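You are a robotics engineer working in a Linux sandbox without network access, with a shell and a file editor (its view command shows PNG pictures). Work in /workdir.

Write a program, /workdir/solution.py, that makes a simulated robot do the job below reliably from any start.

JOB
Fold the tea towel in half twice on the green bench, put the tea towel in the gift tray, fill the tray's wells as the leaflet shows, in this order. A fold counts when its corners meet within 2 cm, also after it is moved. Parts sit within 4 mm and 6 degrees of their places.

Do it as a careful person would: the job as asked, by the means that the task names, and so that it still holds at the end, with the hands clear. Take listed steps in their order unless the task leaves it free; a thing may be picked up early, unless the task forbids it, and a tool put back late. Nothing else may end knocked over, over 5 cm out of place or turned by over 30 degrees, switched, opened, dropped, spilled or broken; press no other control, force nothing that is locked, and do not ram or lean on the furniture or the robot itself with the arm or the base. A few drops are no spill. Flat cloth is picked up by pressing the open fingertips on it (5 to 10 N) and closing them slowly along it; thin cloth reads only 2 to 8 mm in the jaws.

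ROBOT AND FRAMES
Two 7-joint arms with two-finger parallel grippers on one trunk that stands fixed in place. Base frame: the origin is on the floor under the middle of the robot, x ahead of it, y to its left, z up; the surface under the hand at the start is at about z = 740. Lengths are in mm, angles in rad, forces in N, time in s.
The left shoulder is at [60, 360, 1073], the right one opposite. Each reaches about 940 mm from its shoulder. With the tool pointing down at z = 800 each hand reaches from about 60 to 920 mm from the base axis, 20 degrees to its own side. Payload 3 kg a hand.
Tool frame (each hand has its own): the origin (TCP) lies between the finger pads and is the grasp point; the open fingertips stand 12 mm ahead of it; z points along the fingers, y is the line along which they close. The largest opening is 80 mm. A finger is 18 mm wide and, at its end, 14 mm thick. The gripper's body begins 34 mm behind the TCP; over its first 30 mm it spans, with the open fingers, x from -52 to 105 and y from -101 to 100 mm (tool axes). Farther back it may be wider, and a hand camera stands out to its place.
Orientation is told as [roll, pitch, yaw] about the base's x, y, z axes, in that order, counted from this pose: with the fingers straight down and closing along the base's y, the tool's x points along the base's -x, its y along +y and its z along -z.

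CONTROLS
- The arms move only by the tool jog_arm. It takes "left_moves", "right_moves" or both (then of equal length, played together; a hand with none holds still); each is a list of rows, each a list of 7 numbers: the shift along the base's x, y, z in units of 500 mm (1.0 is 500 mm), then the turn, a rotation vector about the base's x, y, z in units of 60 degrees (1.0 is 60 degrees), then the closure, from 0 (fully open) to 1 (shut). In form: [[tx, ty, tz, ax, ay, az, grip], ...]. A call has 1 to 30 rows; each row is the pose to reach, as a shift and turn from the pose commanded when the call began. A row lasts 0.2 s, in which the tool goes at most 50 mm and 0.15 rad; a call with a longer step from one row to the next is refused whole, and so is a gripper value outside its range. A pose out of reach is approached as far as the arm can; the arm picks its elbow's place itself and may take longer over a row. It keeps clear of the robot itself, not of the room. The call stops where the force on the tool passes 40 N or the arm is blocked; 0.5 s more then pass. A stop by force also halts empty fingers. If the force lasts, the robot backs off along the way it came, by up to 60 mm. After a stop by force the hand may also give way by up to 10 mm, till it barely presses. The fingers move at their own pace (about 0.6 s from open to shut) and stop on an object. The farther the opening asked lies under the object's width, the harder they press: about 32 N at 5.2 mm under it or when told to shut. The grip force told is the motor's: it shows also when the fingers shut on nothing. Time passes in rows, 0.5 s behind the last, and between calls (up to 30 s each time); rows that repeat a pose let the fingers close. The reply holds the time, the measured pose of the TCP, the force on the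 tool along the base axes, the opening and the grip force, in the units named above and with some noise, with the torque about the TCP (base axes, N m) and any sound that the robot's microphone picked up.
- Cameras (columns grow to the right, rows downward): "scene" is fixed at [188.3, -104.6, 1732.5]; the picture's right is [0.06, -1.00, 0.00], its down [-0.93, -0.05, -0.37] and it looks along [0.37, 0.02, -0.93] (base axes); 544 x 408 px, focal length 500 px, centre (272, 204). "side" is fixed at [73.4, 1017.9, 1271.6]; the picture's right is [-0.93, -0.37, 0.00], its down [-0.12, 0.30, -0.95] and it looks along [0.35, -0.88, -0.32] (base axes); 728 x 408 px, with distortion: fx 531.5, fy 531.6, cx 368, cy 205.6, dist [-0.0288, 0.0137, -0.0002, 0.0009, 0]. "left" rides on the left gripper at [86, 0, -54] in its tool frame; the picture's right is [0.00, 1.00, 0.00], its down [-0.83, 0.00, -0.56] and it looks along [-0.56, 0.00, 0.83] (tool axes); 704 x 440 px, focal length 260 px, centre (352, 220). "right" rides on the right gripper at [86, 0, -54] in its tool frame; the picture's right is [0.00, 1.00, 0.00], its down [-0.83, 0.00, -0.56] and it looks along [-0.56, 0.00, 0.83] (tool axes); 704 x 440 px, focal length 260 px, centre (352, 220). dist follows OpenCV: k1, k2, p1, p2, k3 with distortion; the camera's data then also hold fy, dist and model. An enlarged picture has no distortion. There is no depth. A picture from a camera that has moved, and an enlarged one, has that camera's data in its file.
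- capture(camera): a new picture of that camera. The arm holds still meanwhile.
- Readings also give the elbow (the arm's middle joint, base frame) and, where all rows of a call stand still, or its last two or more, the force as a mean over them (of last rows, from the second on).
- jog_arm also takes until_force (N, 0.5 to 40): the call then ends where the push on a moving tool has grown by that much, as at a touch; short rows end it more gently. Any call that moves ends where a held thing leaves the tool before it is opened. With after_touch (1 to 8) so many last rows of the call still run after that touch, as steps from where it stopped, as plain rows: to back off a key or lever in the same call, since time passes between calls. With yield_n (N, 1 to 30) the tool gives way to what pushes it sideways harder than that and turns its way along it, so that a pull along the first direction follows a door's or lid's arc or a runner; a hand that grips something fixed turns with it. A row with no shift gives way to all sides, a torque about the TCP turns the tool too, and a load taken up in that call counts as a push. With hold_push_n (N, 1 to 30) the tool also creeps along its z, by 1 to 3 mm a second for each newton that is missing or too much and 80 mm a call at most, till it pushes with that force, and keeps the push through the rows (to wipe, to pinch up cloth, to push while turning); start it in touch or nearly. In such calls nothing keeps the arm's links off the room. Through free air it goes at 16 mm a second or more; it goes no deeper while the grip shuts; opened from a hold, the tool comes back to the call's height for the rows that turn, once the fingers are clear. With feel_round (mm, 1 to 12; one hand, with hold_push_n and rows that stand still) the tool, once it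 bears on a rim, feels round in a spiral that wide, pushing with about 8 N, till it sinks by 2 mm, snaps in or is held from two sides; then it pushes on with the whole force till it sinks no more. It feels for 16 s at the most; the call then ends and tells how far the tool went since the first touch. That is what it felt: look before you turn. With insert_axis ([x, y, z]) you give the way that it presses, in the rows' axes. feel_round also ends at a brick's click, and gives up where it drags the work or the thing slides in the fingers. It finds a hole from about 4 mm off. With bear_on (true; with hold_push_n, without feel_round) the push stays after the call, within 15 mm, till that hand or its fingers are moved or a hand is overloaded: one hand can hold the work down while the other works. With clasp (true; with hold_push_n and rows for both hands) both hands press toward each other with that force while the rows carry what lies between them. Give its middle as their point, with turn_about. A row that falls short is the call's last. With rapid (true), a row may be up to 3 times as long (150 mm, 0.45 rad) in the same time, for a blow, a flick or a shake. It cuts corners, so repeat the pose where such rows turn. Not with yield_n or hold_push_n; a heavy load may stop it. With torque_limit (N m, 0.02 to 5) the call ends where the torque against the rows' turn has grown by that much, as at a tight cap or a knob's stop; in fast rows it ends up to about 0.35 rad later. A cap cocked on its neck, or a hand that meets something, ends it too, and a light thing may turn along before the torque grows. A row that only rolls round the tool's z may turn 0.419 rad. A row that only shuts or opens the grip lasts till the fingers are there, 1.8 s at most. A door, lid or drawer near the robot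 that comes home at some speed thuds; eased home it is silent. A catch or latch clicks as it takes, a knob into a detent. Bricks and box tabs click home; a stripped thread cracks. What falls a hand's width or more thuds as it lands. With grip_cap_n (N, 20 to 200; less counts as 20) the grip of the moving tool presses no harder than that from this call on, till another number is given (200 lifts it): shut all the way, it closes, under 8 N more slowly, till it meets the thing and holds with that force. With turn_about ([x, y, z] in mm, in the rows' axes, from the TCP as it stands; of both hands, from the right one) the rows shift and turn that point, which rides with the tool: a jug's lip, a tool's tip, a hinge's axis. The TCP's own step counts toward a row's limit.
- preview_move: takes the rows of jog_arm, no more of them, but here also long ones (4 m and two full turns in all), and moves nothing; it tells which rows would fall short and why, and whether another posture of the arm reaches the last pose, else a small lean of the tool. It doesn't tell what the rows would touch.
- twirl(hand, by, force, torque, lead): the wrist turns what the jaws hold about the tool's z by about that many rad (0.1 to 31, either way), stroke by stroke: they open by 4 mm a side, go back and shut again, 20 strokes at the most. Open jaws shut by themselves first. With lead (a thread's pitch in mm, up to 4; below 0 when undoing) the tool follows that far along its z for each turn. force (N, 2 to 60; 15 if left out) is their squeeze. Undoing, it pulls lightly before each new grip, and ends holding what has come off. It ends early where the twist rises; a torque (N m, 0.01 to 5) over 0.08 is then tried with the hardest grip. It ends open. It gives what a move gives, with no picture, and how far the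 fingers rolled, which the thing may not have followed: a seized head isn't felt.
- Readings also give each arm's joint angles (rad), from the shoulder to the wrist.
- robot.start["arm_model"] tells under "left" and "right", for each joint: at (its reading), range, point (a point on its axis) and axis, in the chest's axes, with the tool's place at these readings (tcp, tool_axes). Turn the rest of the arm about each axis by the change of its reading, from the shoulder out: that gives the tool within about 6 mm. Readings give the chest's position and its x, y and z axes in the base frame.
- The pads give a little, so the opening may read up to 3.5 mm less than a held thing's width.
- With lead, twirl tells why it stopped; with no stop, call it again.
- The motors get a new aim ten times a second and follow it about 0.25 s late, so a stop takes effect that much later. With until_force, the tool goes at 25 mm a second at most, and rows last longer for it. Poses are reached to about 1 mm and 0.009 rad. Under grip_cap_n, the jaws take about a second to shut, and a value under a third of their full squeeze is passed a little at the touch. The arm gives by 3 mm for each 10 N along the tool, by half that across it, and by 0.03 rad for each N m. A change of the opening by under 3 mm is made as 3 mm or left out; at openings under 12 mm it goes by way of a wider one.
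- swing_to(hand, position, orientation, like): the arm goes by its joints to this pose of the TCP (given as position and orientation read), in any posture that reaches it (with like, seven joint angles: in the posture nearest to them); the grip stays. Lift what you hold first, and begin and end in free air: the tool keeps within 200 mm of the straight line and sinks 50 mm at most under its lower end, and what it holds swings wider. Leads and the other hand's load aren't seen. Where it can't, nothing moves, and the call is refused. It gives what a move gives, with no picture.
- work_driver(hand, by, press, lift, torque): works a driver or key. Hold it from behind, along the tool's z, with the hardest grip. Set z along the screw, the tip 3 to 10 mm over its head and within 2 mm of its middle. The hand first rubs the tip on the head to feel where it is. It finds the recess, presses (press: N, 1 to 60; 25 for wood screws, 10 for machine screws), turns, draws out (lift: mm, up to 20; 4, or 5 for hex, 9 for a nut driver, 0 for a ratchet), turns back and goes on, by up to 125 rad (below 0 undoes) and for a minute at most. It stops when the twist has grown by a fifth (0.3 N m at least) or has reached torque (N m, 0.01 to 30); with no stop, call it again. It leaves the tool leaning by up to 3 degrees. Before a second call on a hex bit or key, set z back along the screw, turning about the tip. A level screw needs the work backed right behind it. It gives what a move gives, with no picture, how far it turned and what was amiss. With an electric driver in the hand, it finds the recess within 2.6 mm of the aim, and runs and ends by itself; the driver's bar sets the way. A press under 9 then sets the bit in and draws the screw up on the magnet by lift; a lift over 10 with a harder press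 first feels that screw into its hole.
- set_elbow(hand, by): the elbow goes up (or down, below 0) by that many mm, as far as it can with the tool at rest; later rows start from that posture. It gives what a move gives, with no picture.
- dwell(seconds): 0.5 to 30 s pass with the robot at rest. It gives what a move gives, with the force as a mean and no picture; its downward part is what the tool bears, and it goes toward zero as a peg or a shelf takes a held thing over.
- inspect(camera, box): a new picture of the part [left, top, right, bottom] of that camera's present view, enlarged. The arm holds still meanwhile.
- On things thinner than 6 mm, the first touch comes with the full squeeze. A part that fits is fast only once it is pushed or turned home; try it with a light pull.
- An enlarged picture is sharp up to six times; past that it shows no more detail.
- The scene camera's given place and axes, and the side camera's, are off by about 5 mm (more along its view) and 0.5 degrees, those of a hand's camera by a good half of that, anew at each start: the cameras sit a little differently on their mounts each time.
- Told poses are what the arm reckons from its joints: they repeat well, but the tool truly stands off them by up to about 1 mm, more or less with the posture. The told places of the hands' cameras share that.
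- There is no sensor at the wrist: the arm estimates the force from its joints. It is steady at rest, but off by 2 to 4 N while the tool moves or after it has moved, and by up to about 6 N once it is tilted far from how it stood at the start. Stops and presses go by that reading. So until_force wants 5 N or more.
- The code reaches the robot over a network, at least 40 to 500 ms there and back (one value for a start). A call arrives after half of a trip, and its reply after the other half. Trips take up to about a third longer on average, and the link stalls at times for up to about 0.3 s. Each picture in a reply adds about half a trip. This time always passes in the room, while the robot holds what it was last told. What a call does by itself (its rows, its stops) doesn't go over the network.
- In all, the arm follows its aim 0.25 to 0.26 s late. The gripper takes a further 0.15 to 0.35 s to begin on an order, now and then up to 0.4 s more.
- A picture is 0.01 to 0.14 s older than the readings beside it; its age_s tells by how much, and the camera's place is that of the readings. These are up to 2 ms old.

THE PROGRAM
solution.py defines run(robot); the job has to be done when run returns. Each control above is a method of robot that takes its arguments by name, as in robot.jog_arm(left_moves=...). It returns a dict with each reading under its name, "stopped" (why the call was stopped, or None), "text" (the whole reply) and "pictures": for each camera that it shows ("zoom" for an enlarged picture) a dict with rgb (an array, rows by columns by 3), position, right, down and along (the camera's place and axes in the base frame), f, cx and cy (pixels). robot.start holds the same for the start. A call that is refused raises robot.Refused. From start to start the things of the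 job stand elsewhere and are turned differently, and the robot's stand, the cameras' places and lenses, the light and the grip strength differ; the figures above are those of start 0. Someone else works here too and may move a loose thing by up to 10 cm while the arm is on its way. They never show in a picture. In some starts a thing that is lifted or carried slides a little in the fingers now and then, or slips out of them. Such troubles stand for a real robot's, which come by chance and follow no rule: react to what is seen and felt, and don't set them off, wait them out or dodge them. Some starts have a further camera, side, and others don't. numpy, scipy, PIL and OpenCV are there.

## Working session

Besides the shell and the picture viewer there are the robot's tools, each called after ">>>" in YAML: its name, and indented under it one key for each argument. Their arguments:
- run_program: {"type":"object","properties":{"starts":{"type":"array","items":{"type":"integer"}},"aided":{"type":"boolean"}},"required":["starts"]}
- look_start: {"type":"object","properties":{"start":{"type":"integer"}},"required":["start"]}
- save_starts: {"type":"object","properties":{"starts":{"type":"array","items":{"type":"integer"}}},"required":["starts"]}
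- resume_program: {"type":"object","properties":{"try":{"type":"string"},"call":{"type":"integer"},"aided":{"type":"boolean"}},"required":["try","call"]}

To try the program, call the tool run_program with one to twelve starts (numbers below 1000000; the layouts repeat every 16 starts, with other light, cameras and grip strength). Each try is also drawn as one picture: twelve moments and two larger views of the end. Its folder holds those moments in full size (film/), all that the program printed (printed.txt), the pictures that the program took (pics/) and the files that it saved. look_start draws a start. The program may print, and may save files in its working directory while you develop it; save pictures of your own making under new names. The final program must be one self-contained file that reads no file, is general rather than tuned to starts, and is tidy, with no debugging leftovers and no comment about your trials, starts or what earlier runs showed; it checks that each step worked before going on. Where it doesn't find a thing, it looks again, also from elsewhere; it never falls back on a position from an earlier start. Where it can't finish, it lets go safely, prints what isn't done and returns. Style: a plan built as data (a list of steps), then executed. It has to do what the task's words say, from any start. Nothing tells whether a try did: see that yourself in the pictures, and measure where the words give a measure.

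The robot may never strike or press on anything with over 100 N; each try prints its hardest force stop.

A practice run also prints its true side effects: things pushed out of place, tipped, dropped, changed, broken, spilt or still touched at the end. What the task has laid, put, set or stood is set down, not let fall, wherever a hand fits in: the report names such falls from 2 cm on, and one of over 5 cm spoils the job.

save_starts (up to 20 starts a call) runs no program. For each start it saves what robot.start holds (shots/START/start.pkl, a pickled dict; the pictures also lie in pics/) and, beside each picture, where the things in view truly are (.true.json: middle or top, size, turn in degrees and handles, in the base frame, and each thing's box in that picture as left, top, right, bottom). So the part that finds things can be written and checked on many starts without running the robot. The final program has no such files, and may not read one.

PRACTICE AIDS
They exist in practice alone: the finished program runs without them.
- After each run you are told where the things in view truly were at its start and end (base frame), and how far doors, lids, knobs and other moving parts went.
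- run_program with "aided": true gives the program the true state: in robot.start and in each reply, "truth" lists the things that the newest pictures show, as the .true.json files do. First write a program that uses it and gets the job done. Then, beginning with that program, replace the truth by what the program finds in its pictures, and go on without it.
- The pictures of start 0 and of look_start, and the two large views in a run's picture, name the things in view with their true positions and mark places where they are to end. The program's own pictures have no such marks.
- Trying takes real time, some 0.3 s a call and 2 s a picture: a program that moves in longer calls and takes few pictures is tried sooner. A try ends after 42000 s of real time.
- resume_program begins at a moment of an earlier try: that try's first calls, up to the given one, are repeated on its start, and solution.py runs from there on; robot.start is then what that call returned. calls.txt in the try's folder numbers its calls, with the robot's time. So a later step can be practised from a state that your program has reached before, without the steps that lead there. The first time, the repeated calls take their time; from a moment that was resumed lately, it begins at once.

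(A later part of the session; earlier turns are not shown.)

```bash
cd /workdir; cat src/g_fold.py; cat src/i_plan.py
```

```text
class Folder:
    """Makes the two folds and takes the packet to the tray."""

    def __init__(self, towel):
        self.towel, self.cell, self.arms = towel, towel.cell, towel.arms
        self.crease = vec(max(self.cell.near + 230, 555), max(towel.tray_side, -150) + SHORT / 2 + 52)

    def middle_line(self, outline, inset):
        """The hands over both ends of the line that halves the towel's length, the right one in front."""
        middle, axis, _, width = outline.box()
        front, back = (np.mean(outline.edges(middle + out * (width / 2 - 50), axis), axis=0)
                       for out in (across(axis), -across(axis)))
        line = unit(back - front)
        front, back = outline.edges(front, line)
        return Pair.through(front + inset * line, back - inset * line)

    def along_side(self, outline, axis, depths, insets):
        """The near and the far end of a line that runs this deep inside the side that faces the tray."""
        middle, axis = outline.box()[0], axis * math.copysign(1, axis[0])
        inwards, ends = across(axis), []
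        for out, depth, inset in zip((-axis, axis), depths, insets):
            side = outline.edges(middle + 80 * out, inwards)[0]
            ends.append(outline.edges(side + 26 * inwards, out)[1] + (depth - 26) * inwards - inset * out)
        return ends

    def fold_once(self, outline):
        """Lifted by both ends of its middle line, the towel hangs in halves; so it is laid down again."""
        towel, pair = self.towel, self.middle_line(outline, 24)
        towel.come_down(pair, 40)
        towel.take_hold(HANDS)
        towel.over_the_edge(pair, self.crease[1], LONG / 2 - 13)
        towel.draw_in(pair.at(*self.crease))
        return towel.overview(self.crease - (40, 0))

    def take_side(self, outline):
        """Rakes up the side that faces the tray; tells where the hands are and where they have to lay it."""
        towel = self.towel
        for bites in vec(*PAR['bite']), vec(33, 39), vec(37, 46):
            inwards = outline.box()[1]
            spots = self.along_side(outline, across(inwards), (bites - 8) / 2, (20, 22))
            ends = [outline.edges(spot, inwards, 20)[1] - (bite - PAR['less']) * inwards for spot, bite in zip(spots, bites)]
            pair = Pair.through(*spots, 0.2)
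            self.arms.opening.update(right=bites[0] + 8, left=bites[1] + 8)
            towel.come_down(pair, None, -PAR['tip'])
            if towel.rake(inwards):
                return pair._replace(middle=pair.middle + 20 * inwards), Pair.through(*ends, pair.lean).closer(-1)
            self.arms.set_jaws(40, *HANDS)
            self.arms.rise(60, *HANDS)
            towel.part(pair)
            outline = towel.overview(self.crease - (40, 0))
        raise Trouble('the side does not come between the fingers')

    def fold_again(self, outline):
        """Turns one side over onto the other."""
        towel, (pair, end) = self.towel, self.take_side(outline)
        towel.follow(pair.poses(70, -45), pair.poses(105, -norm(end.middle - pair.middle) / 2, 0.1), step=30)
        towel.follow(end.poses(70, 45, 0.3), end.poses(22, 0, 0.35), step=20, rest=1)
        towel.check_hold(*HANDS)
        self.arms.set_jaws(40, *HANDS)
        towel.follow(end.poses(22, -10, 0.2), end.poses(35, -20, 0.2), end.poses(80, -30), step=10, within=40, opening=80)
        self.stroke_down(end)
        towel.part(end)
        return towel.packet(end.middle - (0, 60), BENCH)

    def stroke_down(self, pair):
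        """One finger of each hand pins the packet while the other strokes its open side flat."""
        self.towel.follow(*(pair.poses(high, PAR['pin'], -PAR['ptip']) for high in (60, 22, 10)), rest=1, opening=0, within=20)
        stroke = [(-pair.forwards * max(0, gap - 5) / 2, gap) for gap in np.linspace(10, 60, 11)]
        self.towel.press(dict.fromkeys(HANDS, stroke), 9.0)
        self.arms.rise(50, *HANDS)

    def draw_near(self, outline):
        """Slides the packet towards the tray where its closed corner is a long reach for the right hand."""
        near, far = self.along_side(outline, outline.box()[1], (30, 30), (0, 0))
        way = vec(0, SHOULDER['right'][1] + math.sqrt((REACH - 10) ** 2 - (far[0] + 30 - SHOULDER['right'][0]) ** 2) - far[1])
        if way[1] > -10:
            return outline
        self.cell.travel(opening=80, right=pose((near + far) / 2, TOUCH + 10, angle_of(far - near) + math.pi / 2))
        self.towel.press({'right': [(way * part, 80) for part in np.linspace(0.05, 1, 20)]}, 6.0)
        self.arms.rise(50, 'right')
        return self.towel.packet(outline.middle + way, BENCH)

    def plough(self, pair):
        """A finger of the left hand runs along under the lifted fold and stands it up between the jaws."""
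        for deeper in 0, 7, 14:
            way = (65, 70, -11), (65, 16, -11), (60, 16, 20 + deeper), (13, 16, 27 + deeper)
            self.arms.go(step=12, rest=1, left=[pair.closer(by).poses(high, ahead, 0.25)['left'] for by, high, ahead in way])
            self.towel.clasp('left', pair.closer(13).poses(9, deeper - 9)['left'])
            if self.arms.width('left') > FOUR_SHEETS:
                return
            self.towel.let_go('left')
        raise Trouble('the fold does not come between the fingers')

    def put_in_tray(self, outline, tray):
        """Takes it by the fold, the closed corner first, and draws it in over the tray's wall."""
        towel, outline = self.towel, self.draw_near(outline)
        pair = Pair.through(*self.along_side(outline, outline.box()[1], (25, 25), (25, 20))[::-1], 0.25)
        towel.come_down(pair, 60)
        self.arms.move(opening=80, left=pair.poses(70)['left'])
        towel.take_hold(['right'], FOUR_SHEETS, 85)
        self.plough(pair)
        pair = pair.closer(4)
        end = pair.at(*tray.compartment, angle_of(tray.along) + math.pi)
        towel.follow(pair.poses(65, -15), end.poses(70, 100, 0.2), end.poses(60, 20, 0.2), end.poses(36, -55, 0.2),
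                     end.poses(26, -38, 0.2), step=20, within=20)
        towel.check_hold(*HANDS)
        self.arms.set_jaws(40, *HANDS)
        towel.follow(end.poses(50, -55, 0.2), end.poses(110, -45), step=30, within=40)
        towel.part(end)
        return towel.packet(tray.compartment, TRAY_FLOOR)


class Job:
    """The steps of the plan; each one looks before it acts and checks what it has done."""

    def __init__(self, robot):
        self.cell = Cell(robot)
        self.packer = Packer(self.cell)
        self.towel = self.spreader = self.folder = self.outline = self.relief = None

    def look_round(self):
        self.cell.survey()
        self.packer.calibrate(self.take_stock().tray)

    def take_stock(self):
        self.relief = self.packer.survey()
        return self.relief

    def is_in_the_way(self, part):
        depth, y = part.xy[0] - self.cell.near, part.xy[1]
        return (y > self.towel.right_y - 150 or y > self.towel.tray_side - 60 and depth < 440
                or part.kind is FLASK and depth < 430 and y > self.relief.tray.compartment[1] - 200
                or part.kind is TIN and not self.is_aside(part))

    def is_aside(self, part):
        return part.xy[1] < self.relief.tray.corners()[:, 1].min() - 70

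    def clear_bench(self):
        for _ in range(2 * len(LEAFLET)):
            relief = self.take_stock()
            self.towel = Towel(self.cell, relief.tray)
            if not any(map(self.is_in_the_way, relief.parts)):
                break
            self.packer.set_aside(relief, itertools.filterfalse(self.is_aside, relief.parts), self.is_in_the_way)
        self.spreader, self.folder = Spreader(self.towel), Folder(self.towel)

    def spread(self):
        self.outline = self.spreader.spread()

    def fold_once(self):
        self.outline = self.folder.fold_once(self.outline)
        self.check_size('the first fold', SHORT, LONG / 2)

    def fold_again(self):
        self.outline = self.folder.fold_again(self.outline)
        self.check_size('the second fold', LONG / 2, SHORT / 2)

    def check_size(self, fold, length, width):
        seen = self.outline.box()[2:]
        if not (-10 < seen[0] - length < 35 and -25 < seen[1] - width < 30):
            raise Trouble(f'after {fold} the towel measures {seen[0]:.0f} by {seen[1]:.0f} mm')

    def put_in_tray(self):
        self.outline = self.folder.put_in_tray(self.towel.packet(self.outline.middle, BENCH), self.relief.tray)
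        self.check_size('the move to the tray', LONG / 2, SHORT / 2)
        self.relief = None

    def fill_well(self, well):
        relief, kind = self.relief or self.take_stock(), LEAFLET[well]
        for _ in range(3):
            if relief.is_filled(well):
                return
            parts = [part for part in relief.loose_parts() if part.kind is kind]
            if not parts:
                raise Trouble(f'no {kind.name} stands on the bench')
            errands = [self.packer.plan(relief, part, relief.tray.wells[well], TRAY_FLOOR) for part in parts]
            if any(errands):
                self.packer.seat(relief, min(filter(None, errands), key=lambda errand: sum(errand.way[:, 2] - errand.pick[2])), well)
            else:
                crowd = [part for part in relief.loose_parts() if norm(part.xy - parts[0].xy) < 160]
                self.packer.set_aside(relief, crowd, lambda part: part.kind is not kind)
            relief = self.take_stock()
        if not relief.is_filled(well):
            raise Trouble(f'the {kind.name} does not stand in its well')

    def let_go(self):
        """Puts down whatever is held and takes the hands clear."""
        self.relief = None
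        self.packer.put_back()
        if self.towel:
            self.towel.put_down()
        self.cell.rest(*HANDS)


# What a step is for, what it does, how many steps to go back where it fails, and how often.
Step = namedtuple('Step', 'goal action back tries')

PLAN = [
    Step('find the bench and the tray', Job.look_round, 0, 3),
    Step('stand the parts clear of the folding place', Job.clear_bench, 0, 6),
    Step('spread the towel', Job.spread, 0, 2),
    Step('fold the towel in half', Job.fold_once, 1, 12),
    Step('fold the towel in half again', Job.fold_again, 2, 8),
    Step('find the tray again', Job.take_stock, 0, 3),
    Step('put the towel in the tray', Job.put_in_tray, 4, 5),
    *(Step(f'stand the {kind.name} in well {well + 1}', functools.partial(Job.fill_well, well=well), 0, 6)
      for well, kind in enumerate(LEAFLET)),
    Step('take the hands clear', Job.let_go, 0, 1),
]


def run(robot):
    job, failures, at = Job(robot), Counter(), 0
    while at < len(PLAN):
        step = PLAN[at]
        try:
            step.action(job)
            at += 1
        except (Trouble, robot.Refused) as trouble:
            print(f'Could not {step.goal}: {trouble}.')
            job.let_go()
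            failures[at] += 1
            if failures[at] == step.tries:
                print('Not done:', '; '.join(step.goal for step in PLAN[at:]))
                return
            at -= step.back
    print('The job is done.')
```

```bash
cd /workdir; cat src/f_job.py
```

```text
# Where to pinch, the line along which the fingers close, their opening, the way in which
# the cloth leads from there to the other hand, and whether the fingertips stand on it.
Pinch = namedtuple('Pinch', 'spot closing opening lead on_cloth', defaults=[True])


class Pair(namedtuple('Pair', 'middle angle span lean')):
    """Both hands on a line that runs from the right to the left one; they lean apart and close across it."""

    @classmethod
    def through(cls, right, left, lean=0.0):
        line = left - right
        return cls((right + left) / 2, nearest_turn(angle_of(line), math.pi / 2), norm(line), lean)

    @property
    def forwards(self):
        return -across(heading(self.angle))

    def at(self, x, y, angle=math.pi / 2):
        return self._replace(middle=vec(x, y), angle=angle)

    def closer(self, by):
        return self._replace(span=self.span - 2 * by)

    def spot(self, hand):
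        return self.middle + OUTWARDS[hand][1] * heading(self.angle) * self.span / 2

    def apart(self, span):
        """Side by side, as the hands come and go."""
        return self._replace(angle=np.clip(self.angle, 0.9, math.pi - 0.9), span=max(self.span, span), lean=0)

    def poses(self, high, ahead=0.0, tip=0.0):
        """The hands this high over the bench, shifted and with the fingers tipped across their line."""
        return {hand: airborne(hand, self.spot(hand) + ahead * self.forwards, TOUCH + high,
                               self.angle - (math.pi if hand == 'left' else 0),
                               tip * self.forwards - side * self.lean * heading(self.angle))
                for hand, side in zip(HANDS, (1, -1))}


class Towel:
    """Looking at the towel and handling it; it is always laid by drawing it along as it comes down."""

    def __init__(self, cell, tray):
        self.cell, self.arms = cell, cell.arms
        near_hem = max(cell.near + np.interp(cell.near, [330, 430], [45, 35]), 305)
        self.hems = {-1: near_hem, 1: near_hem + SHORT}
        reach = SHOULDER['right'][1] + math.sqrt(REACH ** 2 - (self.hems[1] - 40 - SHOULDER['right'][0]) ** 2)
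        self.tray_side = tray.corners()[:, 1].max()
        self.right_y = min(max(min(reach - 20, reach / 2 + 15), self.tray_side + 65), cell.left_edge - 530)
        self.middle = vec(near_hem + SHORT / 2, self.right_y + LONG / 2)
        self.gathered = {}

    # -- looking

    def outline(self, hand, level=BENCH + 2, step=1.5):
        cell = self.cell
        return Outline(TopView(cell.picture(hand), (cell.near - 20, cell.right_edge),
                               (cell.near + WORK_DEPTH, cell.left_edge + 20), level, step))

    def overview(self, xy, height=420.0):
        """The outline from above, by the right hand's camera unless that hand holds the towel."""
        cell = self.cell
        if self.arms.holds('right'):
            cell.travel(left=cell.viewpoint('left', xy, height, ahead=0.45))
            return self.outline('left')
        cell.travel(opening=80, left=cell.rest_pose('left'),
                    right=cell.viewpoint('right', (xy[0], min(xy[1], self.right_y + 130)), height, ahead=0.5))
        self.arms.untwist(*HANDS)
        return self.outline('right')

    def find(self):
        """Looks from one place after another until the whole towel shows."""
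        outlines = []
        for shift in (0, 0), (-60, -330), (90, 0), (90, -330):
            with contextlib.suppress(Trouble):
                outlines.append(self.overview(self.middle + shift))
                if outlines[-1].whole():
                    break
        if not outlines:
            raise Trouble('the towel is nowhere to be seen')
        return max(outlines, key=lambda outline: outline.area)

    def packet(self, xy, floor):
        """The outline of the twice folded towel, seen from straight above its fold."""
        cell = self.cell
        cell.travel(opening=80, left=cell.rest_pose('left'), right=cell.viewpoint('right', xy, 280, math.pi / 2, 0.45))
        self.arms.untwist(*HANDS)
        return self.outline('right', floor + 4, 1.0)

    def close_look(self, places, yaws):
        cell = self.cell
        cell.travel(**{hand: cell.viewpoint(hand, xy, 200, yaws[hand]) for hand, xy in places.items()})
        return {hand: self.outline(hand) for hand in places}

    # -- the fingers on the cloth

    def stance(self, hand, pinch, turn=0.0):
        """The pose for a pinch, leaning only about the line along which the fingers close."""
        out = pinch.spot - SHOULDER[hand]
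        side = across(pinch.closing) * math.copysign(1, across(pinch.closing) @ out)
        lean = min(0.55, max(0.0, norm(out) - REACH) / 170 / max(0.2, side @ unit(out)))
        easy = easy_yaw(hand, pinch.spot)
        if lean > 0.22:
            yaw = nearest_turn(angle_of(-side), easy)
        else:
            yaw = nearest_turn(angle_of(side), easy - np.clip(turn / 2, -0.85, 0.85), math.pi)
        return pose(pinch.spot, TOUCH + 5 + 7 * lean, yaw, side * lean)

    def touch_down(self, hands):
        """Sinks slowly until the fingertips bear on the bench or on a pile of cloth."""
        aims = self.arms.aim
        while hands:
            stopped = self.arms.move(step=1, options={'until_force': 14},
                                     **{hand: at_height(aims[hand], TOUCH - 1 + 7 * norm(aims[hand][4:])) for hand in hands})
            others = [hand for hand in hands if stopped and hand not in stopped]
            hands = others if len(others) < len(hands) else []

    def press(self, strokes, push):
        """With the fingertips pressed down, takes each hand through its shifts and openings."""
        self.touch_down(list(strokes))
        rows = {}
        for hand, stroke in strokes.items():
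            start = self.arms.aim[hand]
            rows[hand] = [(start, self.arms.opening[hand])] * 2
            rows[hand] += [(shifted(start, *shift), opening) for shift, opening in stroke]
        return self.arms.jog(rows, hold_push_n=push)

    def pleat(self, hands):
        """Closes the fingers along the cloth, so that it rises between them."""
        self.gathered.update({hand: self.arms.opening[hand] for hand in hands})
        if self.press({hand: [(vec(0, 0), self.gathered[hand] * part) for part in np.linspace(0.8, 0, 5)]
                       for hand in hands}, 9.0):
            self.arms.set_jaws(0, *hands)

    def unpleat(self, slides):
        """Presses the pleats down and strokes them open while the hands slide so far; then rises."""
        self.press({hand: [(slide * part, self.gathered[hand] * part) for part in np.linspace(0.2, 1, 5)]
                    for hand, slide in slides.items()}, 8.0)
        self.arms.rise(50, *slides)

    def take_hold(self, hands, least=TWO_SHEETS, lift=22.0):
        """Pleats the cloth and tries the hold with a small lift; a hand with too little tries again, wider."""
        arms, stances = self.arms, dict(self.arms.aim)
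        for attempt in range(3):
            if attempt:
                arms.opening.update({hand: min(80.0, self.gathered[hand] + 10) for hand in hands})
                arms.move(step=5, rest=1, **{hand: stances[hand] for hand in hands})
            self.pleat(hands)
            arms.move(step=8, rest=2, **{hand: at_height(arms.aim[hand], TOUCH + lift) for hand in hands})
            hands = [hand for hand in hands if arms.width(hand) < least]
            if not hands:
                return
        raise Trouble('the towel does not come between the fingers')

    def rake(self, inwards):
        """One finger of each hand pins the layers down while the other pushes their edge up against it."""
        arms = self.arms
        for _ in range(3):
            arms.opening.update({hand: arms.width(hand) for hand in HANDS})
            rows = math.ceil(max(arms.opening.values()) / 3.6)
            shut = np.clip(np.arange(-1, rows + 5) / rows, 0, 1)        # the jaws answer later than the arm
            if rows < 3 or not self.press({hand: [(inwards * (gap - 3) / 2 * (a + b) / 2, gap * (1 - c))
                                                  for a, b, c in zip(shut, shut[1:], shut[2:])]
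                                           for hand, gap in arms.opening.items()}, 12.0):
                break
        arms.move(step=8, rest=2, opening=0,
                  **{hand: at_height(shifted(arms.aim[hand], *5 * inwards), TOUCH + 22) for hand in HANDS})
        return all(map(arms.holds, HANDS))

    def clasp(self, hand, end):
        """Closes the fingers, on the way to a pose, on cloth that already stands between them."""
        start, opening = self.arms.aim[hand], self.arms.opening[hand]
        self.arms.jog({hand: [(end + (start - end) * min(1, part * 1.3), opening * part)
                              for part in (*np.linspace(0.9, 0, 10), 0, 0)]})

    def pinch(self, pinches, rise=0.0):
        """Pinches the cloth up; tells for each hand the yaw that has it leading inwards."""
        stances, yaws = {}, {}
        for hand, pinch in pinches.items():
            turn = nearest_turn(angle_of(-OUTWARDS[hand]) - angle_of(pinch.lead), 0)
            stances[hand] = shifted(self.stance(hand, pinch, turn), dz=rise if pinch.on_cloth else 0)
            easy = easy_yaw(hand, self.middle + OUTWARDS[hand] * LONG / 2)
            yaws[hand] = np.clip(stances[hand][3] + turn, easy - WRIST_TRAVEL + 0.5, easy + WRIST_TRAVEL - 0.5)
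            self.arms.opening[hand] = pinch.opening
        self.cell.travel(**stances)
        pressed = [hand for hand, pinch in pinches.items() if pinch.on_cloth]
        if pressed:
            self.take_hold(pressed)
        for hand in pinches.keys() - pressed:
            self.arms.move(step=1, **{hand: shifted(stances[hand], dz=-3.7)})
            self.arms.set_jaws(0, hand)
            self.gathered[hand] = 45.0
        if not all(TWO_SHEETS < self.arms.width(hand) < 20 for hand in pinches):
            raise Trouble('the towel is not between the fingers')
        return yaws

    def check_hold(self, *hands):
        for hand in hands:
            if not self.arms.holds(hand):
                raise Trouble(f'the towel has slipped out of the {hand} hand')

    def let_go(self, *hands):
        """Opens just above the bench and rises."""
        arms = self.arms
        hands = [hand for hand in hands if arms.opening[hand] < 80]
        if hands:
            arms.move(**{hand: at_height(arms.aim[hand], max(arms.aim[hand][2], TOUCH + 7)) for hand in hands})
            arms.set_jaws(80, *hands)
            arms.rise(50, *hands)

    # -- carrying it by its tips

    def lift(self, starts):
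        self.arms.raise_elbows(*starts)
        rises = {}
        for hand, start in starts.items():
            here = self.arms.aim[hand]
            rises[hand] = airborne(hand, here[:2], (here[2] + start[2]) / 2, here[3])
        self.arms.go(step=40, rest=2, within=25, **{hand: [rises[hand], starts[hand]] for hand in starts})
        self.check_hold(*starts)

    def path(self, hand, end, way, length, drag):
        """The poses that lay hanging cloth of this length behind the hand."""
        profile = [(length + drag, length + 15), (length, length - 30), (length / 2, length / 2 - 18),
                   (35, 24), (0, 10)]
        return [airborne(hand, end[:2] - way * back, TOUCH + high, end[3]) for back, high in profile]

    def path_over_edge(self, hand, end):
        """The poses that let the towel down in front of the bench and draw it in over the edge."""
        near = self.cell.near
        profile = [(max(near, 330), SHORT), (near - 33, SHORT), (near - 33, SHORT - 90), (near + 30, 130),
                   (near + 130, 70), (end[0] - 35, 24), (end[0], 10)]
        return [airborne(hand, (x, end[1]), TOUCH + high, end[3]) for x, high in profile]

    def lay(self, hand, end, way, length, drag):
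        """Lifts the towel clear and lays it, moving along way, until the hand is at end."""
        path = self.path(hand, end, way, length, drag)
        self.lift({hand: path[0]})
        self.arms.untwist(hand)
        self.arms.go(step=30, **{hand: path[1:]})
        self.check_hold(hand)

    def stretch_and_lay(self, yaws, way, inset, longest):
        """Pulls the hanging towel taut between the hands and lays it across the bench; tells their span."""
        arms = self.arms
        span = np.clip(norm(arms.aim['left'][:2] - arms.aim['right'][:2]) - 15, 300, longest - 15)
        end, drag = vec(self.hems[way], self.right_y) + inset, min(50, 72 - inset[0])
        ends = {'right': pose(end, 0, yaws['right']), 'left': pose(end + (0, span), 0, yaws['left'])}
        path = self.path_over_edge if way > 0 else functools.partial(self.path, way=vec(way, 0), length=SHORT - 20, drag=drag)
        self.lift({hand: path(hand, end)[0] for hand, end in ends.items()})
        arms.move(step=10, options={'until_force': 5.5}, left=shifted(arms.aim['left'], dy=longest - span))
        self.check_hold(*HANDS)
        taut = arms.aim['left'][1] - arms.aim['right'][1]
        ends['left'][1] = ends['right'][1] + 0.96 * taut
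        arms.go(step=30, within=20, **{hand: path(hand, end) for hand, end in ends.items()})
        self.check_hold(*HANDS)
        return taut

    def put_down(self):
        """Lays whatever the hands still hold on the free part of the bench and lets go."""
        arms = self.arms
        held = [hand for hand in HANDS if arms.holds(hand) and arms.aim[hand][2] > TOUCH + 130]
        self.let_go(*(hand for hand in HANDS if not arms.holds(hand) or arms.aim[hand][2] < TOUCH + 30))
        if len(held) == 2:
            middle = (arms.aim['left'][:2] + arms.aim['right'][:2]) / 2
            ends = {hand: arms.aim[hand][:2] - middle + (self.middle[0], max(middle[1], self.right_y + 130))
                    for hand in HANDS}
            arms.move(step=30, **{hand: [airborne(hand, ends[hand], z, arms.aim[hand][3])
                                         for z in (max(arms.aim[hand][2], 1000), TOUCH + 22)] for hand in HANDS})
        elif held:
            hand = held[0]
            self.cell.rest(HANDS[hand == 'left'])
            end = pose(self.middle + OUTWARDS[hand] * 160, 0, arms.aim[hand][3])
            start = airborne(hand, self.middle - OUTWARDS[hand] * 60, TOUCH + 420, end[3])
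            arms.move(step=30, **{hand: [airborne(hand, arms.aim[hand][:2], start[2], end[3]), start,
                                         airborne(hand, end[:2], TOUCH + 20, end[3])]})
        if any(arms.holds(hand) and arms.aim[hand][2] > TOUCH + 45 for hand in HANDS):
            arms.move(step=30, **{hand: airborne(hand, arms.aim[hand][:2], TOUCH + 40, arms.aim[hand][3])
                                  for hand in HANDS if arms.holds(hand)})
        self.let_go(*HANDS)

    # -- carrying it by a line across it

    def follow(self, *stations, **how):
        self.arms.go(**{hand: [station[hand] for station in stations] for hand in HANDS}, **how)

    def come_down(self, pair, opening, tip=0.0):
        """From apart to where the hands all but touch the cloth."""
        self.cell.travel(opening=opening, **pair.apart(220).poses(200))
        self.follow(pair.poses(100), pair.poses(20, 0, tip), pair.poses(8, 0, tip), rest=1)

    def part(self, pair):
        """The hands open, rise and go apart."""
        self.arms.opening.update(left=80.0, right=80.0)
        ends = pair.apart(330).poses(250)
        self.arms.move(**ends)
        for hand in HANDS:
            if norm(self.arms.aim[hand][:3] - ends[hand][:3]) > 40:
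                self.arms.swing(hand, ends[hand])

    def over_the_edge(self, pair, y, length):
        """Lets the cloth hang down in front of the bench, whose edge smooths it as it is drawn in."""
        edge = pair.at(self.cell.near, y)
        turning = pair.at(max(pair.middle[0], 500), (pair.middle[1] + 2 * y) / 3, pair.angle / 2 + math.pi / 4)
        self.follow(pair.poses(100), turning.poses(length + 30), edge.poses(length + 30, -33, -0.3),
                    step=35, rest=3, within=25)
        self.check_hold(*HANDS)
        self.follow(edge.poses(length - 40, -33, -0.4), edge.poses(55, 10, -0.4), edge.poses(40, 50, -0.4), within=25)

    def draw_in(self, end):
        """Drags the cloth in and lets go low over the bench."""
        self.follow(end.poses(35, -40, -0.4), end.poses(17, 0, -0.4), step=25)
        self.check_hold(*HANDS)
        self.arms.set_jaws(40, *HANDS)
        self.follow(end.poses(26, 35, -0.4), end.poses(90, 35, -0.4), step=30, within=40)
        self.part(end)


class Spreader:
    """Opens the heap out between the hands, then lays it afresh and turns it over until it is flat."""

    FLAP = 80.0         # of the hem that is left lying on top when the towel is turned over

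    def __init__(self, towel):
        self.towel, self.cell, self.arms = towel, towel.cell, towel.arms
        self.choices = np.random.default_rng(0)

    def spread(self, passes=45, done=()):
        towel, done, troubles = self.towel, list(done), 0
        for _ in range(passes):
            outline = towel.find()
            if outline.lies_flat() and norm(outline.middle - towel.middle) < 90:
                return outline
            move = self.next_move(outline, done, troubles)
            try:
                move(outline, troubles)
                done, troubles = [] if move in (self.shake_out, self.open_out) else [*done, move], 0
            except Trouble as trouble:
                print(f'While spreading the towel: {trouble}.')
                troubles += 1
                towel.put_down()
                self.cell.rest(*HANDS)
        raise Trouble('the towel does not come to lie flat')

    def next_move(self, outline, done, troubles):
        """Chooses by how the towel lies and by the moves done since it was opened out."""
        _, axis, length, width = outline.box()
        if outline.middle[1] < self.towel.tray_side + 60 or outline.lies_folded() or troubles % 5 == 4:
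            return self.shake_out
        if (troubles > 2 or len(done) > 16 or outline.area < 0.58 * LONG * SHORT or abs(axis[0]) > 0.45
                or not (436 if len(done) > 3 else 395) < length < 495 or width < 195):
            return self.open_out
        if done[-1:] == [self.lay_afresh]:
            return self.smooth
        if done[-1:] == [self.turn_over] and max(map(outline.bluntness, outline.corners()[:2])) > 0.1:
            return self.open_dog_ears
        if done[-1:] != [self.smooth] and self.hem_is_in_front(outline):
            return self.lay_afresh
        return self.open_out if done[-2:] == [self.turn_over] * 2 else self.turn_over

    def shake_out(self, outline, troubles):
        """Lifts the towel by its top layer alone, so that it falls open, and brings it to the free place."""
        corner = outline.corner(unit(vec(-1, 1)))
        spot = outline.thickest() if troubles else corner + 65 * unit(outline.middle - corner)
        spot = spot + min(troubles, 2) * self.choices.uniform(-12, 12, 2)
        self.cell.rest('left')
        self.towel.pinch({'right': Pinch(spot, across(unit(spot - SHOULDER['right'])), 38.0, vec(0, 1))}, 12)
        self.arms.rise(150, 'right')
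        self.towel.put_down()

    # -- from a heap to a sheet

    def open_out(self, outline, troubles):
        towel = self.towel
        tips = self.sharp_tips(outline)
        tip = tips[self.choices.integers(np.clip(troubles, 1, len(tips)))]
        for _ in range(3):
            self.cell.rest('right')
            taut = self.draw_diagonal(tip)
            towel.let_go('left')
            outline = towel.overview(towel.middle)
            tip = self.upper_corner(outline)
            if taut > 470 and self.turn_open(outline, tip):
                break
            towel.let_go(*HANDS)
        towel.let_go(*HANDS)

    def sharp_tips(self, outline):
        """The outline's tips that the left hand gets to, the most corner-like one first."""
        tips = {tuple(tip.round(-1)): (tip, inwards)
                for tip, inwards in (outline.tip(heading(angle)) for angle in np.arange(12) * math.pi / 6)}
        return sorted(tips.values(), key=lambda tip: 70 * outline.fill(tip[0]) - norm(tip[0] - outline.middle)
                      + 3 * max(0, norm(tip[0] - SHOULDER['left']) - REACH)
                      + 3 * max(0, 270 - norm(tip[0] - SHOULDER['left']))
                      + 9 * max(0, self.cell.near + 10 - tip[0][0]))

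    def take_tips(self, tips, rise=0.0):
        """Gathers each tip from both sides, after a close look at it."""
        looks = {hand: nearest_turn(angle_of(inwards), easy_yaw(hand, tip), math.pi)
                 for hand, (tip, inwards) in tips.items()}
        outlines = self.towel.close_look({hand: tip + 15 * inwards for hand, (tip, inwards) in tips.items()}, looks)
        pinches = {}
        for hand, (tip, inwards) in tips.items():
            tip, inwards = outlines[hand].tip(-inwards, tip, 45)
            spot, half = outlines[hand].cross_section(tip + 40 * inwards, across(inwards))
            if half >= 28:
                pinches[hand] = Pinch(spot, across(inwards), np.clip(2 * half - 22, 42, 80), inwards)
            else:
                pinches[hand] = Pinch(spot - 10 * inwards, across(inwards), 79.0, inwards, False)
        return self.towel.pinch(pinches, rise)

    def draw_diagonal(self, tip):
        """Hung from one tip, the towel ends in the opposite corner; it is stretched between the two."""
        towel = self.towel
        yaws = self.take_tips({'left': tip}, 6)
        end = pose((towel.middle[0], towel.right_y + 490), 0, yaws['left'])
        towel.lay('left', end, vec(0, 1), 490, 40)
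        self.cell.travel(right=self.cell.viewpoint('right', end[:2] - vec(0, 420), 300, 0.8))
        yaws.update(self.take_tips({'right': towel.outline('right').tip(vec(0, -1))}))
        return towel.stretch_and_lay(yaws, -1, (22, 0), 510)

    def upper_corner(self, outline):
        """Of the corners that the diagonal lay shows, the one whose stripes run on over the middle."""
        behind = self.towel.middle + (240, 20)
        corners = [outline.tip(unit(vec(1, 0) + 0.5 * OUTWARDS[hand]), behind, 315) for hand in HANDS]
        upper = outline.weave(vec(self.towel.hems[-1] + 117, (corners[0][0][1] + corners[1][0][1]) / 2))
        unlike = [abs(nearest_turn(outline.weave(tip + 55 * inwards) - upper, 0, math.pi / 2))
                  for tip, inwards in corners]
        return corners[int(np.argmin([max(u, 0.14) - 1e-4 * c[0][0] for u, c in zip(unlike, corners)]))]

    def turn_open(self, outline, corner):
        """Turns the upper corner over like a page and lays the towel from its long edge, if it has one."""
        towel = self.towel
        if corner[0][1] > towel.right_y + 240:
            tips, yaws = {'left': corner}, {'right': self.arms.aim['right'][3]}
            far_end = self.arms.aim['right'][:2] - vec(0, 35)
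        else:
            tips, yaws = {'right': corner, 'left': outline.tip(vec(0, 1))}, {}
            far_end = tips['left'][0]
            towel.let_go('right')
        if norm(far_end - corner[0]) < 395:
            return False
        yaws.update(self.take_tips(tips))
        towel.stretch_and_lay(yaws, 1, (-10, 40), 400)
        towel.unpleat({hand: 24 * OUTWARDS[hand] + (16, 0) for hand in HANDS})
        return True

    # -- from a sheet to a flat one

    def near_corners(self, outline):
        return {hand: outline.tip(unit(vec(-1, 0) + 0.8 * OUTWARDS[hand])) for hand in HANDS}

    def hem_is_in_front(self, outline):
        corners = self.near_corners(outline)
        hem = corners['left'][0] - corners['right'][0]
        return (395 < norm(hem) < 475 and abs(hem[0]) < 0.45 * hem[1]
                and min(tip[0] for tip, _ in corners.values()) > self.cell.near)

    def take_hem(self, outline, flap, inset, opening):
        """Pleats both ends of a line that runs this far from the near hem."""
        middle, axis, length, _ = outline.box()
        spots = []
        for out in -axis, axis:
            on_line = outline.edges(middle + out * (length / 2 - 60), across(axis))[1] - flap * across(axis)
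            spots.append(outline.edges(on_line, out)[1] - inset * out)
        pair = Pair.through(*spots)
        self.towel.come_down(pair, opening)
        self.towel.take_hold(HANDS)
        return pair

    def lay_afresh(self, outline, troubles):
        """Hangs the towel from its near hem and lays it again, with that hem over the bench's edge."""
        towel, flap = self.towel, 38.0 + 3 * troubles
        pair = self.take_hem(outline, flap, 30, 46.0 + 6 * troubles)
        edge, length = pair.at(self.cell.near, towel.middle[1]), SHORT - flap - 18
        towel.follow(pair.poses(length + 30), edge.poses(length + 30, length + 150), step=35, rest=3, within=25)
        towel.check_hold(*HANDS)
        towel.follow(edge.poses(length + 10, length + 145), edge.poses(length - 28, length + 37), edge.poses(65, 120),
                     edge.poses(55, 10, -0.3), edge.poses(35, -22, -0.3), within=20)
        towel.check_hold(*HANDS)
        self.arms.set_jaws(60, *HANDS)
        towel.follow(edge.poses(120, 30), within=40)
        self.draw_back(towel.overview(towel.middle))

    def draw_back(self, outline):
        """Slides the far corners back, so that the near hem comes in over the edge."""
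        starts, strokes = {}, {}
        for hand, corner, out in zip(HANDS, outline.corners()[2:], outline.bisectors()[2:]):
            way = vec(np.clip(self.towel.hems[1] - corner[0], 80, 145), 0) + 3 * OUTWARDS[hand]
            end = airborne(hand, corner - 25 * out + way, TOUCH)
            starts[hand] = shifted(end, *-way, 7 + 12 * norm(end[4:]))
            strokes[hand] = [(way * part, 0) for part in np.linspace(0.1, 1, 10)]
        self.cell.travel(opening=0, **starts)
        self.towel.press(strokes, 6.0)
        self.arms.rise(50, *HANDS)

    def iron(self, outline, left, right):
        """Ploughs these two corners open, presses them down and draws the towel taut between them."""
        arms, outs, glides = self.arms, {'left': outline.bisectors()[left], 'right': outline.bisectors()[right]}, {}
        corners = {hand: outline.corner(out) for hand, out in outs.items()}
        for hand, close in self.towel.close_look(corners, dict.fromkeys(HANDS, 0.0)).items():
            corner = close.corner(outs[hand], corners[hand])
            run_up, beyond = (60, 12) if close.bluntness(corner) > 0.1 else (20, -8)
            end = airborne(hand, corner + beyond * outs[hand], TOUCH)
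            glides[hand] = [shifted(end, *-back * outs[hand], high + 12 * norm(end[4:]))
                            for back, high in ((run_up, 11), (14, 9), (0, 3.5))]
        self.cell.travel(opening=0, **{hand: glide[0] for hand, glide in glides.items()})
        arms.move(step=8, **glides)
        self.towel.press({hand: [(out * slide, 0) for slide in (3, 6, 9, 12)] for hand, out in outs.items()}, 6.0)
        arms.rise(50, *HANDS)

    def open_dog_ears(self, outline, _):
        self.iron(outline, 1, 0)

    def smooth(self, outline, _):
        """Irons along both diagonals, or only in front while a far corner is tucked under."""
        tucked = max(map(outline.bluntness, outline.corners()[2:])) > 0.15
        for left, right in [(1, 0)] if tucked else [(2, 0), (1, 3)]:
            self.iron(outline, left, right)

    def turn_over(self, outline, troubles):
        """Turns what is tucked under to the top, where it falls open as the towel is laid."""
        towel, body = self.towel, SHORT - self.FLAP
        pair = self.take_hem(outline, self.FLAP, self.choices.uniform(18, 26), 54.0 + 6 * troubles)
        towel.over_the_edge(pair, towel.middle[1], body - 20)
        towel.draw_in(pair.at(towel.hems[-1] + body - 10, towel.middle[1]))
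```

```bash
cd /workdir; cat src/e_cell.py src/d_cloth.py; cat exp/w1.py exp/z5.py exp/z4.py
```

```text
# ---------------------------------------------------------------- the job

WORK_DEPTH = 428.0      # from the bench's near edge; the leaflet stands behind
OUTWARDS = {'left': vec(0, 1), 'right': vec(0, -1)}


class Cell:
    """The robot at its bench: what is known of the place, and how to look at it."""

    def __init__(self, robot):
        self.robot, self.arms = robot, Arms(robot)
        self.cast = {hand: None for hand in HANDS}
        self.mount = {hand: np.zeros(6) for hand in HANDS}
        self.near = self.left_edge = self.right_edge = None

    def picture(self, hand):
        data = self.robot.capture(camera=hand)['pictures'][hand]
        picture = Picture(data, self.arms.width(hand), self.cast[hand], self.mount[hand])
        self.cast[hand] = picture.cast
        return picture

    def rest_pose(self, hand):
        return pose((380, 660) if hand == 'left' else (420, -330), 1080)

    def viewpoint(self, hand, xy, height, yaw=0.0, ahead=0.3):
        """A pose with the camera at this height over the bench and xy well in view."""
        at = np.asarray(xy) + (86 - ahead * height) * heading(yaw)
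        return airborne(hand, at, BENCH + height - 54, yaw)

    def travel(self, opening=None, **targets):
        """Takes the hands up, over and down to their poses."""
        ways = {}
        for hand, target in targets.items():
            here = self.arms.aim[hand]
            z = max(min(here[2], 1000), min(target[2], 1000), BENCH + 100)
            ways[hand] = [raised(hand, here, max(z, here[2])), raised(hand, target, max(z, target[2])),
                          shifted(target, dz=12 * (target[2] < z)), target]
        self.arms.go(rest=1, opening=opening, **ways)

    def rest(self, *hands):
        """Takes empty hands out of the way."""
        for hand in hands:
            try:
                self.travel(opening=80, **{hand: self.rest_pose(hand)})
            except Trouble:
                self.arms.swing(hand, self.rest_pose(hand))
            self.arms.untwist(hand)

    def survey(self):
        self.arms.go(left=pose((370, 450), 1150, 0, (-0.12, 0)),
                     right=pose((370, -170), 1150, 0, (-0.12, 0)), opening=80, rest=1)
        pictures = [self.picture(hand) for hand in HANDS]
        self.near, self.left_edge, self.right_edge = find_bench(pictures)
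        return pictures


# ---------------------------------------------------------------- the towel's outline

LONG, SHORT = 450.0, 320.0      # the towel's sides
TWO_SHEETS = 1.65               # the least that a pleat reads in the jaws
FOUR_SHEETS = 3.25              # and a pleat of two layers
CHECK = 39.0                    # from stripe to stripe


class Outline:
    """The towel's silhouette on the bench."""

    def __init__(self, view):
        self.view, self.mask = view, np.pad(view.towel()[1:-1, 1:-1], 1)
        self.points = view.xy[self.mask]
        if len(self.points) * view.step ** 2 < 1200:
            raise Trouble('the towel is not in view')
        self.area = len(self.points) * view.step ** 2
        self.depth = ndimage.distance_transform_edt(self.mask) * view.step
        self.middle = self.points.mean(axis=0)

    def thickest(self):
        score = self.depth[self.mask] - 0.3 * np.linalg.norm(self.points - self.middle, axis=1)
        return self.points[np.argmax(score)]

    def tip(self, outwards, around=None, within=90.0):
        """The sharp point that reaches farthest outwards, and the way into the cloth from it."""
        angle = 2 * math.pi * self.view.share(self.mask, 40)
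        rim = self.mask & (self.depth < 1.5 * self.view.step)
        if around is not None:
            rim &= np.linalg.norm(self.view.xy - around, axis=-1) < within
        if rim.sum() < 10:
            raise Trouble('no corner of the towel is where it should lie')
        score = self.view.xy[rim] @ outwards - 70 * np.maximum(angle[rim], 1.2) - 25 * angle[rim]
        tip = self.view.xy[rim][np.argmax(score)]
        close = self.points[np.linalg.norm(self.points - tip, axis=1) < 70]
        return tip, unit(close.mean(axis=0) - tip)

    def fill(self, tip, radius=45.0):
        """The angle that the cloth takes up around a tip."""
        close = np.linalg.norm(self.points - tip, axis=1) < radius
        return 2 * close.sum() * self.view.step ** 2 / radius ** 2

    def cross_section(self, spot, direction):
        """The middle and half the width of the cloth along a line through spot."""
        steps = np.arange(70.0)
        runs = [np.argmin(np.append(self.view.at(self.mask, spot + side * steps[:, None] * direction), False))
                for side in (1, -1)]
        return spot + direction * np.clip((runs[0] - runs[1]) / 2, -15, 15), sum(runs) / 2

    def edges(self, spot, direction, band=30.0):
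        """The two places where a band through spot leaves the cloth, the one ahead last."""
        steps = np.arange(-LONG, LONG, 0.5)
        lines = spot + np.linspace(-band / 2, band / 2, 15)[:, None, None] * across(direction)
        inside = self.view.at(self.mask, lines + steps[:, None] * direction)
        if not inside.any(axis=1).all():
            raise Trouble('the towel does not lie as expected')
        return (spot + steps[inside.argmax(axis=1)].mean() * direction,
                spot + steps[::-1][inside[:, ::-1].argmax(axis=1)].mean() * direction)

    def weave(self, spot, radius=50.0):
        """The direction of the stripes around a spot, up to a quarter turn."""
        offsets = self.view.xy - spot
        weights = np.exp(-2 * (offsets ** 2).sum(axis=-1) / radius ** 2) * (self.depth > 4)
        close = weights > 0.02
        if close.sum() < 50:
            raise Trouble('the towel does not lie as expected')
        blue = weights[close] * (self.view.blue[close] - np.average(self.view.blue[close], weights=weights[close]))
        angles = np.arange(90) * math.pi / 90
        waves = np.exp(2j * math.pi / CHECK * offsets[close] @ [np.cos(angles), np.sin(angles)])
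        return angles[np.argmax(np.abs(blue @ waves).reshape(2, 45).sum(axis=0))]

    def box(self):
        """Middle, long axis (pointing left), length and width of the box around it."""
        middle, (a, b), degrees = cv2.minAreaRect(self.points.astype(np.float32))
        angle = math.radians(degrees) + (0 if a >= b else math.pi / 2)
        return vec(*middle), heading(nearest_turn(angle, math.pi / 2, math.pi)), max(a, b), min(a, b)

    def corner(self, outwards, around=None):
        """The middle of what reaches farthest outwards, be it sharp or blunt."""
        points = self.points if around is None else self.points[np.linalg.norm(self.points - around, axis=1) < 80]
        if len(points) < 50:
            raise Trouble('no corner of the towel is where it should lie')
        return points[points @ outwards > (points @ outwards).max() - 3].mean(axis=0)

    def bisectors(self):
        """Out through the near right, near left, far left and far right corner."""
        axis = self.box()[1]
        return [unit(a * axis + b * across(axis)) for a, b in ((-1, 1), (1, 1), (1, -1), (-1, -1))]

    def corners(self):
        return np.array([self.corner(outwards) for outwards in self.bisectors()])

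    def bluntness(self, corner):
        """Below zero for a corner that lies open, above it for one that is turned up or under."""
        return self.fill(corner, 30) - 2.22

    def lies_flat(self):
        """Whether it lies across the bench with its full sides and diagonals and with square corners."""
        corners = self.corners()
        sides = np.linalg.norm(corners - np.roll(corners, -1, axis=0), axis=1)
        diagonals = np.linalg.norm(corners[:2] - corners[2:], axis=1)
        return (self.area > 0.99 * LONG * SHORT and abs(self.box()[1][0]) < 0.3
                and np.abs(sides - (LONG, SHORT, LONG, SHORT) - 5).max() < 14
                and diagonals.mean() > math.hypot(LONG, SHORT) - 6.5
                and max(map(self.bluntness, corners)) < 0)

    def lies_folded(self):
        _, _, length, width = self.box()
        return 0.82 * length * width < self.area < 0.58 * LONG * SHORT and length < SHORT + 40

    def whole(self):
        """Whether the picture goes on all round the towel."""
        return (self.view.grow(self.mask, 6) & ~self.view.seen).sum() * self.view.step ** 2 < 300
real_run=run
def run(robot):
    robot,S,true=spied(robot,PAR.get('cap',1300))
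    hook(Towel,'rake',after=lambda r,t,h,*a:print(' rake',[t.arms.width(h) for h in HANDS],round(t.cell.near)))
    def zoomed(o,t,xy,floor):
        u,v=t.cell.picture('right').pixels([*o.corner(unit(vec(-1,1)))+(25,-25),floor+4])
        with contextlib.suppress(robot.Refused): robot.inspect(camera='right',box=[int(u-88),max(0,int(v-55)),int(u+88),min(439,int(v+55))])
    hook(Towel,'packet',after=zoomed)
    def again(r,j):
        if robot.t<PAR.get('again',0): raise Trouble('again')
    act=PLAN[6].action
    PLAN[6]=PLAN[6]._replace(action=lambda j:again(act(j),j))
    try: real_run(robot)
    except Enough: print('enough')
    except Exception: print('CRASH',traceback.format_exc()[-600:])
def run(robot):
    E,by=PAR.get('lay',(380,0)); robot,j,true=resumed(robot,E,by); T=j.towel; c=j.cell; A=c.arms; F=j.folder; robot.order=PAR.get('order')
    def st(tag,o=None,*cams):
        q=robot.cor[robot.order]; d=(q-q[0])[:,:2]
        print(tag,'y',d[1:,1],'x',d[1:,0],'z',q[:,2]-740,true(gap)[:7],q[0,:2],o and (np.round(o.box()[2:]),np.round(o.box()[0])),[A.width(h) for h in HANDS],robot.T['tea towel'][0]['top_z']-740)
        if o: u,v=c.picture('right').pixels([*o.middle,745]); robot.inspect(camera='right',box=[int(u-170),max(0,int(v-106)),int(u+170),min(439,int(v+106))])
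        for cam in cams: robot.inspect(camera=cam,box=[192,140,512,340])
    hook(Towel,'packet',after=lambda o,*a:st('packet',o)); hook(Towel,'rake',after=lambda o,*a:st('raked',None,*HANDS))
    hook(Folder,'plough',before=lambda *a:st('corner',None,'right'),after=lambda o,*a:st('ploughed',None,'left'))
    
    hook(Folder,'stroke_down',before=lambda *a:st('laid',None,*HANDS),after=lambda *a:st('stroked',None,*HANDS))
    try:
        if A.width('left')<20:
            A.opening.update(left=0,right=0); pair=Pair.through(A.aim['right'][:2],A.aim['left'][:2]); T.draw_in(pair.at(*F.crease))
        if robot.order: o=T.packet(F.crease+(-100,90),BENCH)
        else:
            o=T.overview(F.crease-(40,0)); q=robot.cor; i=np.argsort(q[:,1]+q[:,2]*2.5); robot.order=[i[2],i[3],i[1],i[0]]; st('first'); o=F.fold_again(o)
        if PAR.get('more'): eval(PAR['more'])(robot,j,o,st)
        elif PAR.get('tray'): F.put_in_tray(o,j.tray)
    except Exception: print('CRASH',traceback.format_exc()[-340:])
def flatten(robot,j,o,st):
    T=j.towel; A=T.arms; ax=o.box()[1]*np.sign(o.box()[1][0]); out=across(ax); q=o.corner(unit(out-ax))+10*ax
    gl=[pose(q-b*out,TOUCH+h,0) for b,h in ((50,16),(26,12),(12,6))]
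    j.cell.travel(opening=0,right=gl[0]); A.move(step=8,right=gl); T.press({'right':[(vec(0,0),0)]*3},8); st('on',None,'right'); A.rise(50,'right'); T.packet(o.middle,BENCH)
def run(robot):
    tt=[t for t in robot.start['truth'] if t['name']=='green bench'][0]['top']; near,by=tt[0]-365,tt[1]
    robot,j,true=resumed(robot,near,by); c=j.cell; A=c.arms; T=j.towel; F=j.folder
    c.rest('left')
    c.travel(left=pose((480,330),1050,-1.5),right=pose((480,-50),1050,1.5)); A.untwist(*HANDS,most=0.2); st=[]; home=dict(A.aim)
    nop=lambda *a,**k:None
    def move(a,step=0,rest=0,opening=0,options=0,within=0,**w):
        for i in range(len(np.atleast_2d(next(iter(w.values()))))): A.aim.update({h:np.atleast_2d(w[h])[i] for h in w}); st.append(dict(A.aim))
    Arms.go=Arms.move=move; Towel.take_hold=lambda t,h,l=0,lift=22:move(0,**{x:at_height(A.aim[x],TOUCH+lift) for x in h}); Cell.rest=Towel.check_hold=Towel.packet=Towel.overview=Arms.set_jaws=nop; Arms.width=lambda *a:5
    Cell.travel=lambda c,opening=None,**t:move(0,**t)
    Towel.rake=lambda t,i:1; Towel.clasp=lambda t,h,e:move(0,**{h:e})
    class Box:
        def __init__(s,m,ax,L,W): s.m,s.ax,s.L,s.W=m,ax,L,W; s.middle=m
        def box(s): return s.m,s.ax,s.L,s.W
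        def edges(s,p,d,b=0): h=(s.L if abs(d@s.ax)>0.9 else s.W)/2; q=p-d*((p-s.m)@d); return q-h*d,q+h*d
    def tryit(op):
        st.clear(); op(); A.aim.update(home); r=preview(robot,A,st[:30]); return (f'({len(st)})'+(r[r.find('row'):].replace('the arm would meet the other arm; short by','arms')[:90]) if r!='ok' else r)
    for near,by in LAYOUTS:
        c.near,c.left_edge=near,by+640; j.tray.strip=vec(near+170,by-382); j.tray.compartment=j.tray.strip+(0,139); T=Towel(c,j.tray); F=Folder(T)
        a=tryit(lambda:F.fold_again(Box(F.crease-(100,0),heading(math.pi/2),325,232))); la=st[7]['right'][4:].round(2).tolist(),st[3]['left'][4:].round(2).tolist()
        b=tryit(lambda:F.put_in_tray(Box(F.crease+(-100,83),heading(0),238,170),j.tray))
        print(near,by,'f2',a,*la,'tray',b,st[PAR['k']]['right'][4:].round(2).tolist())
```

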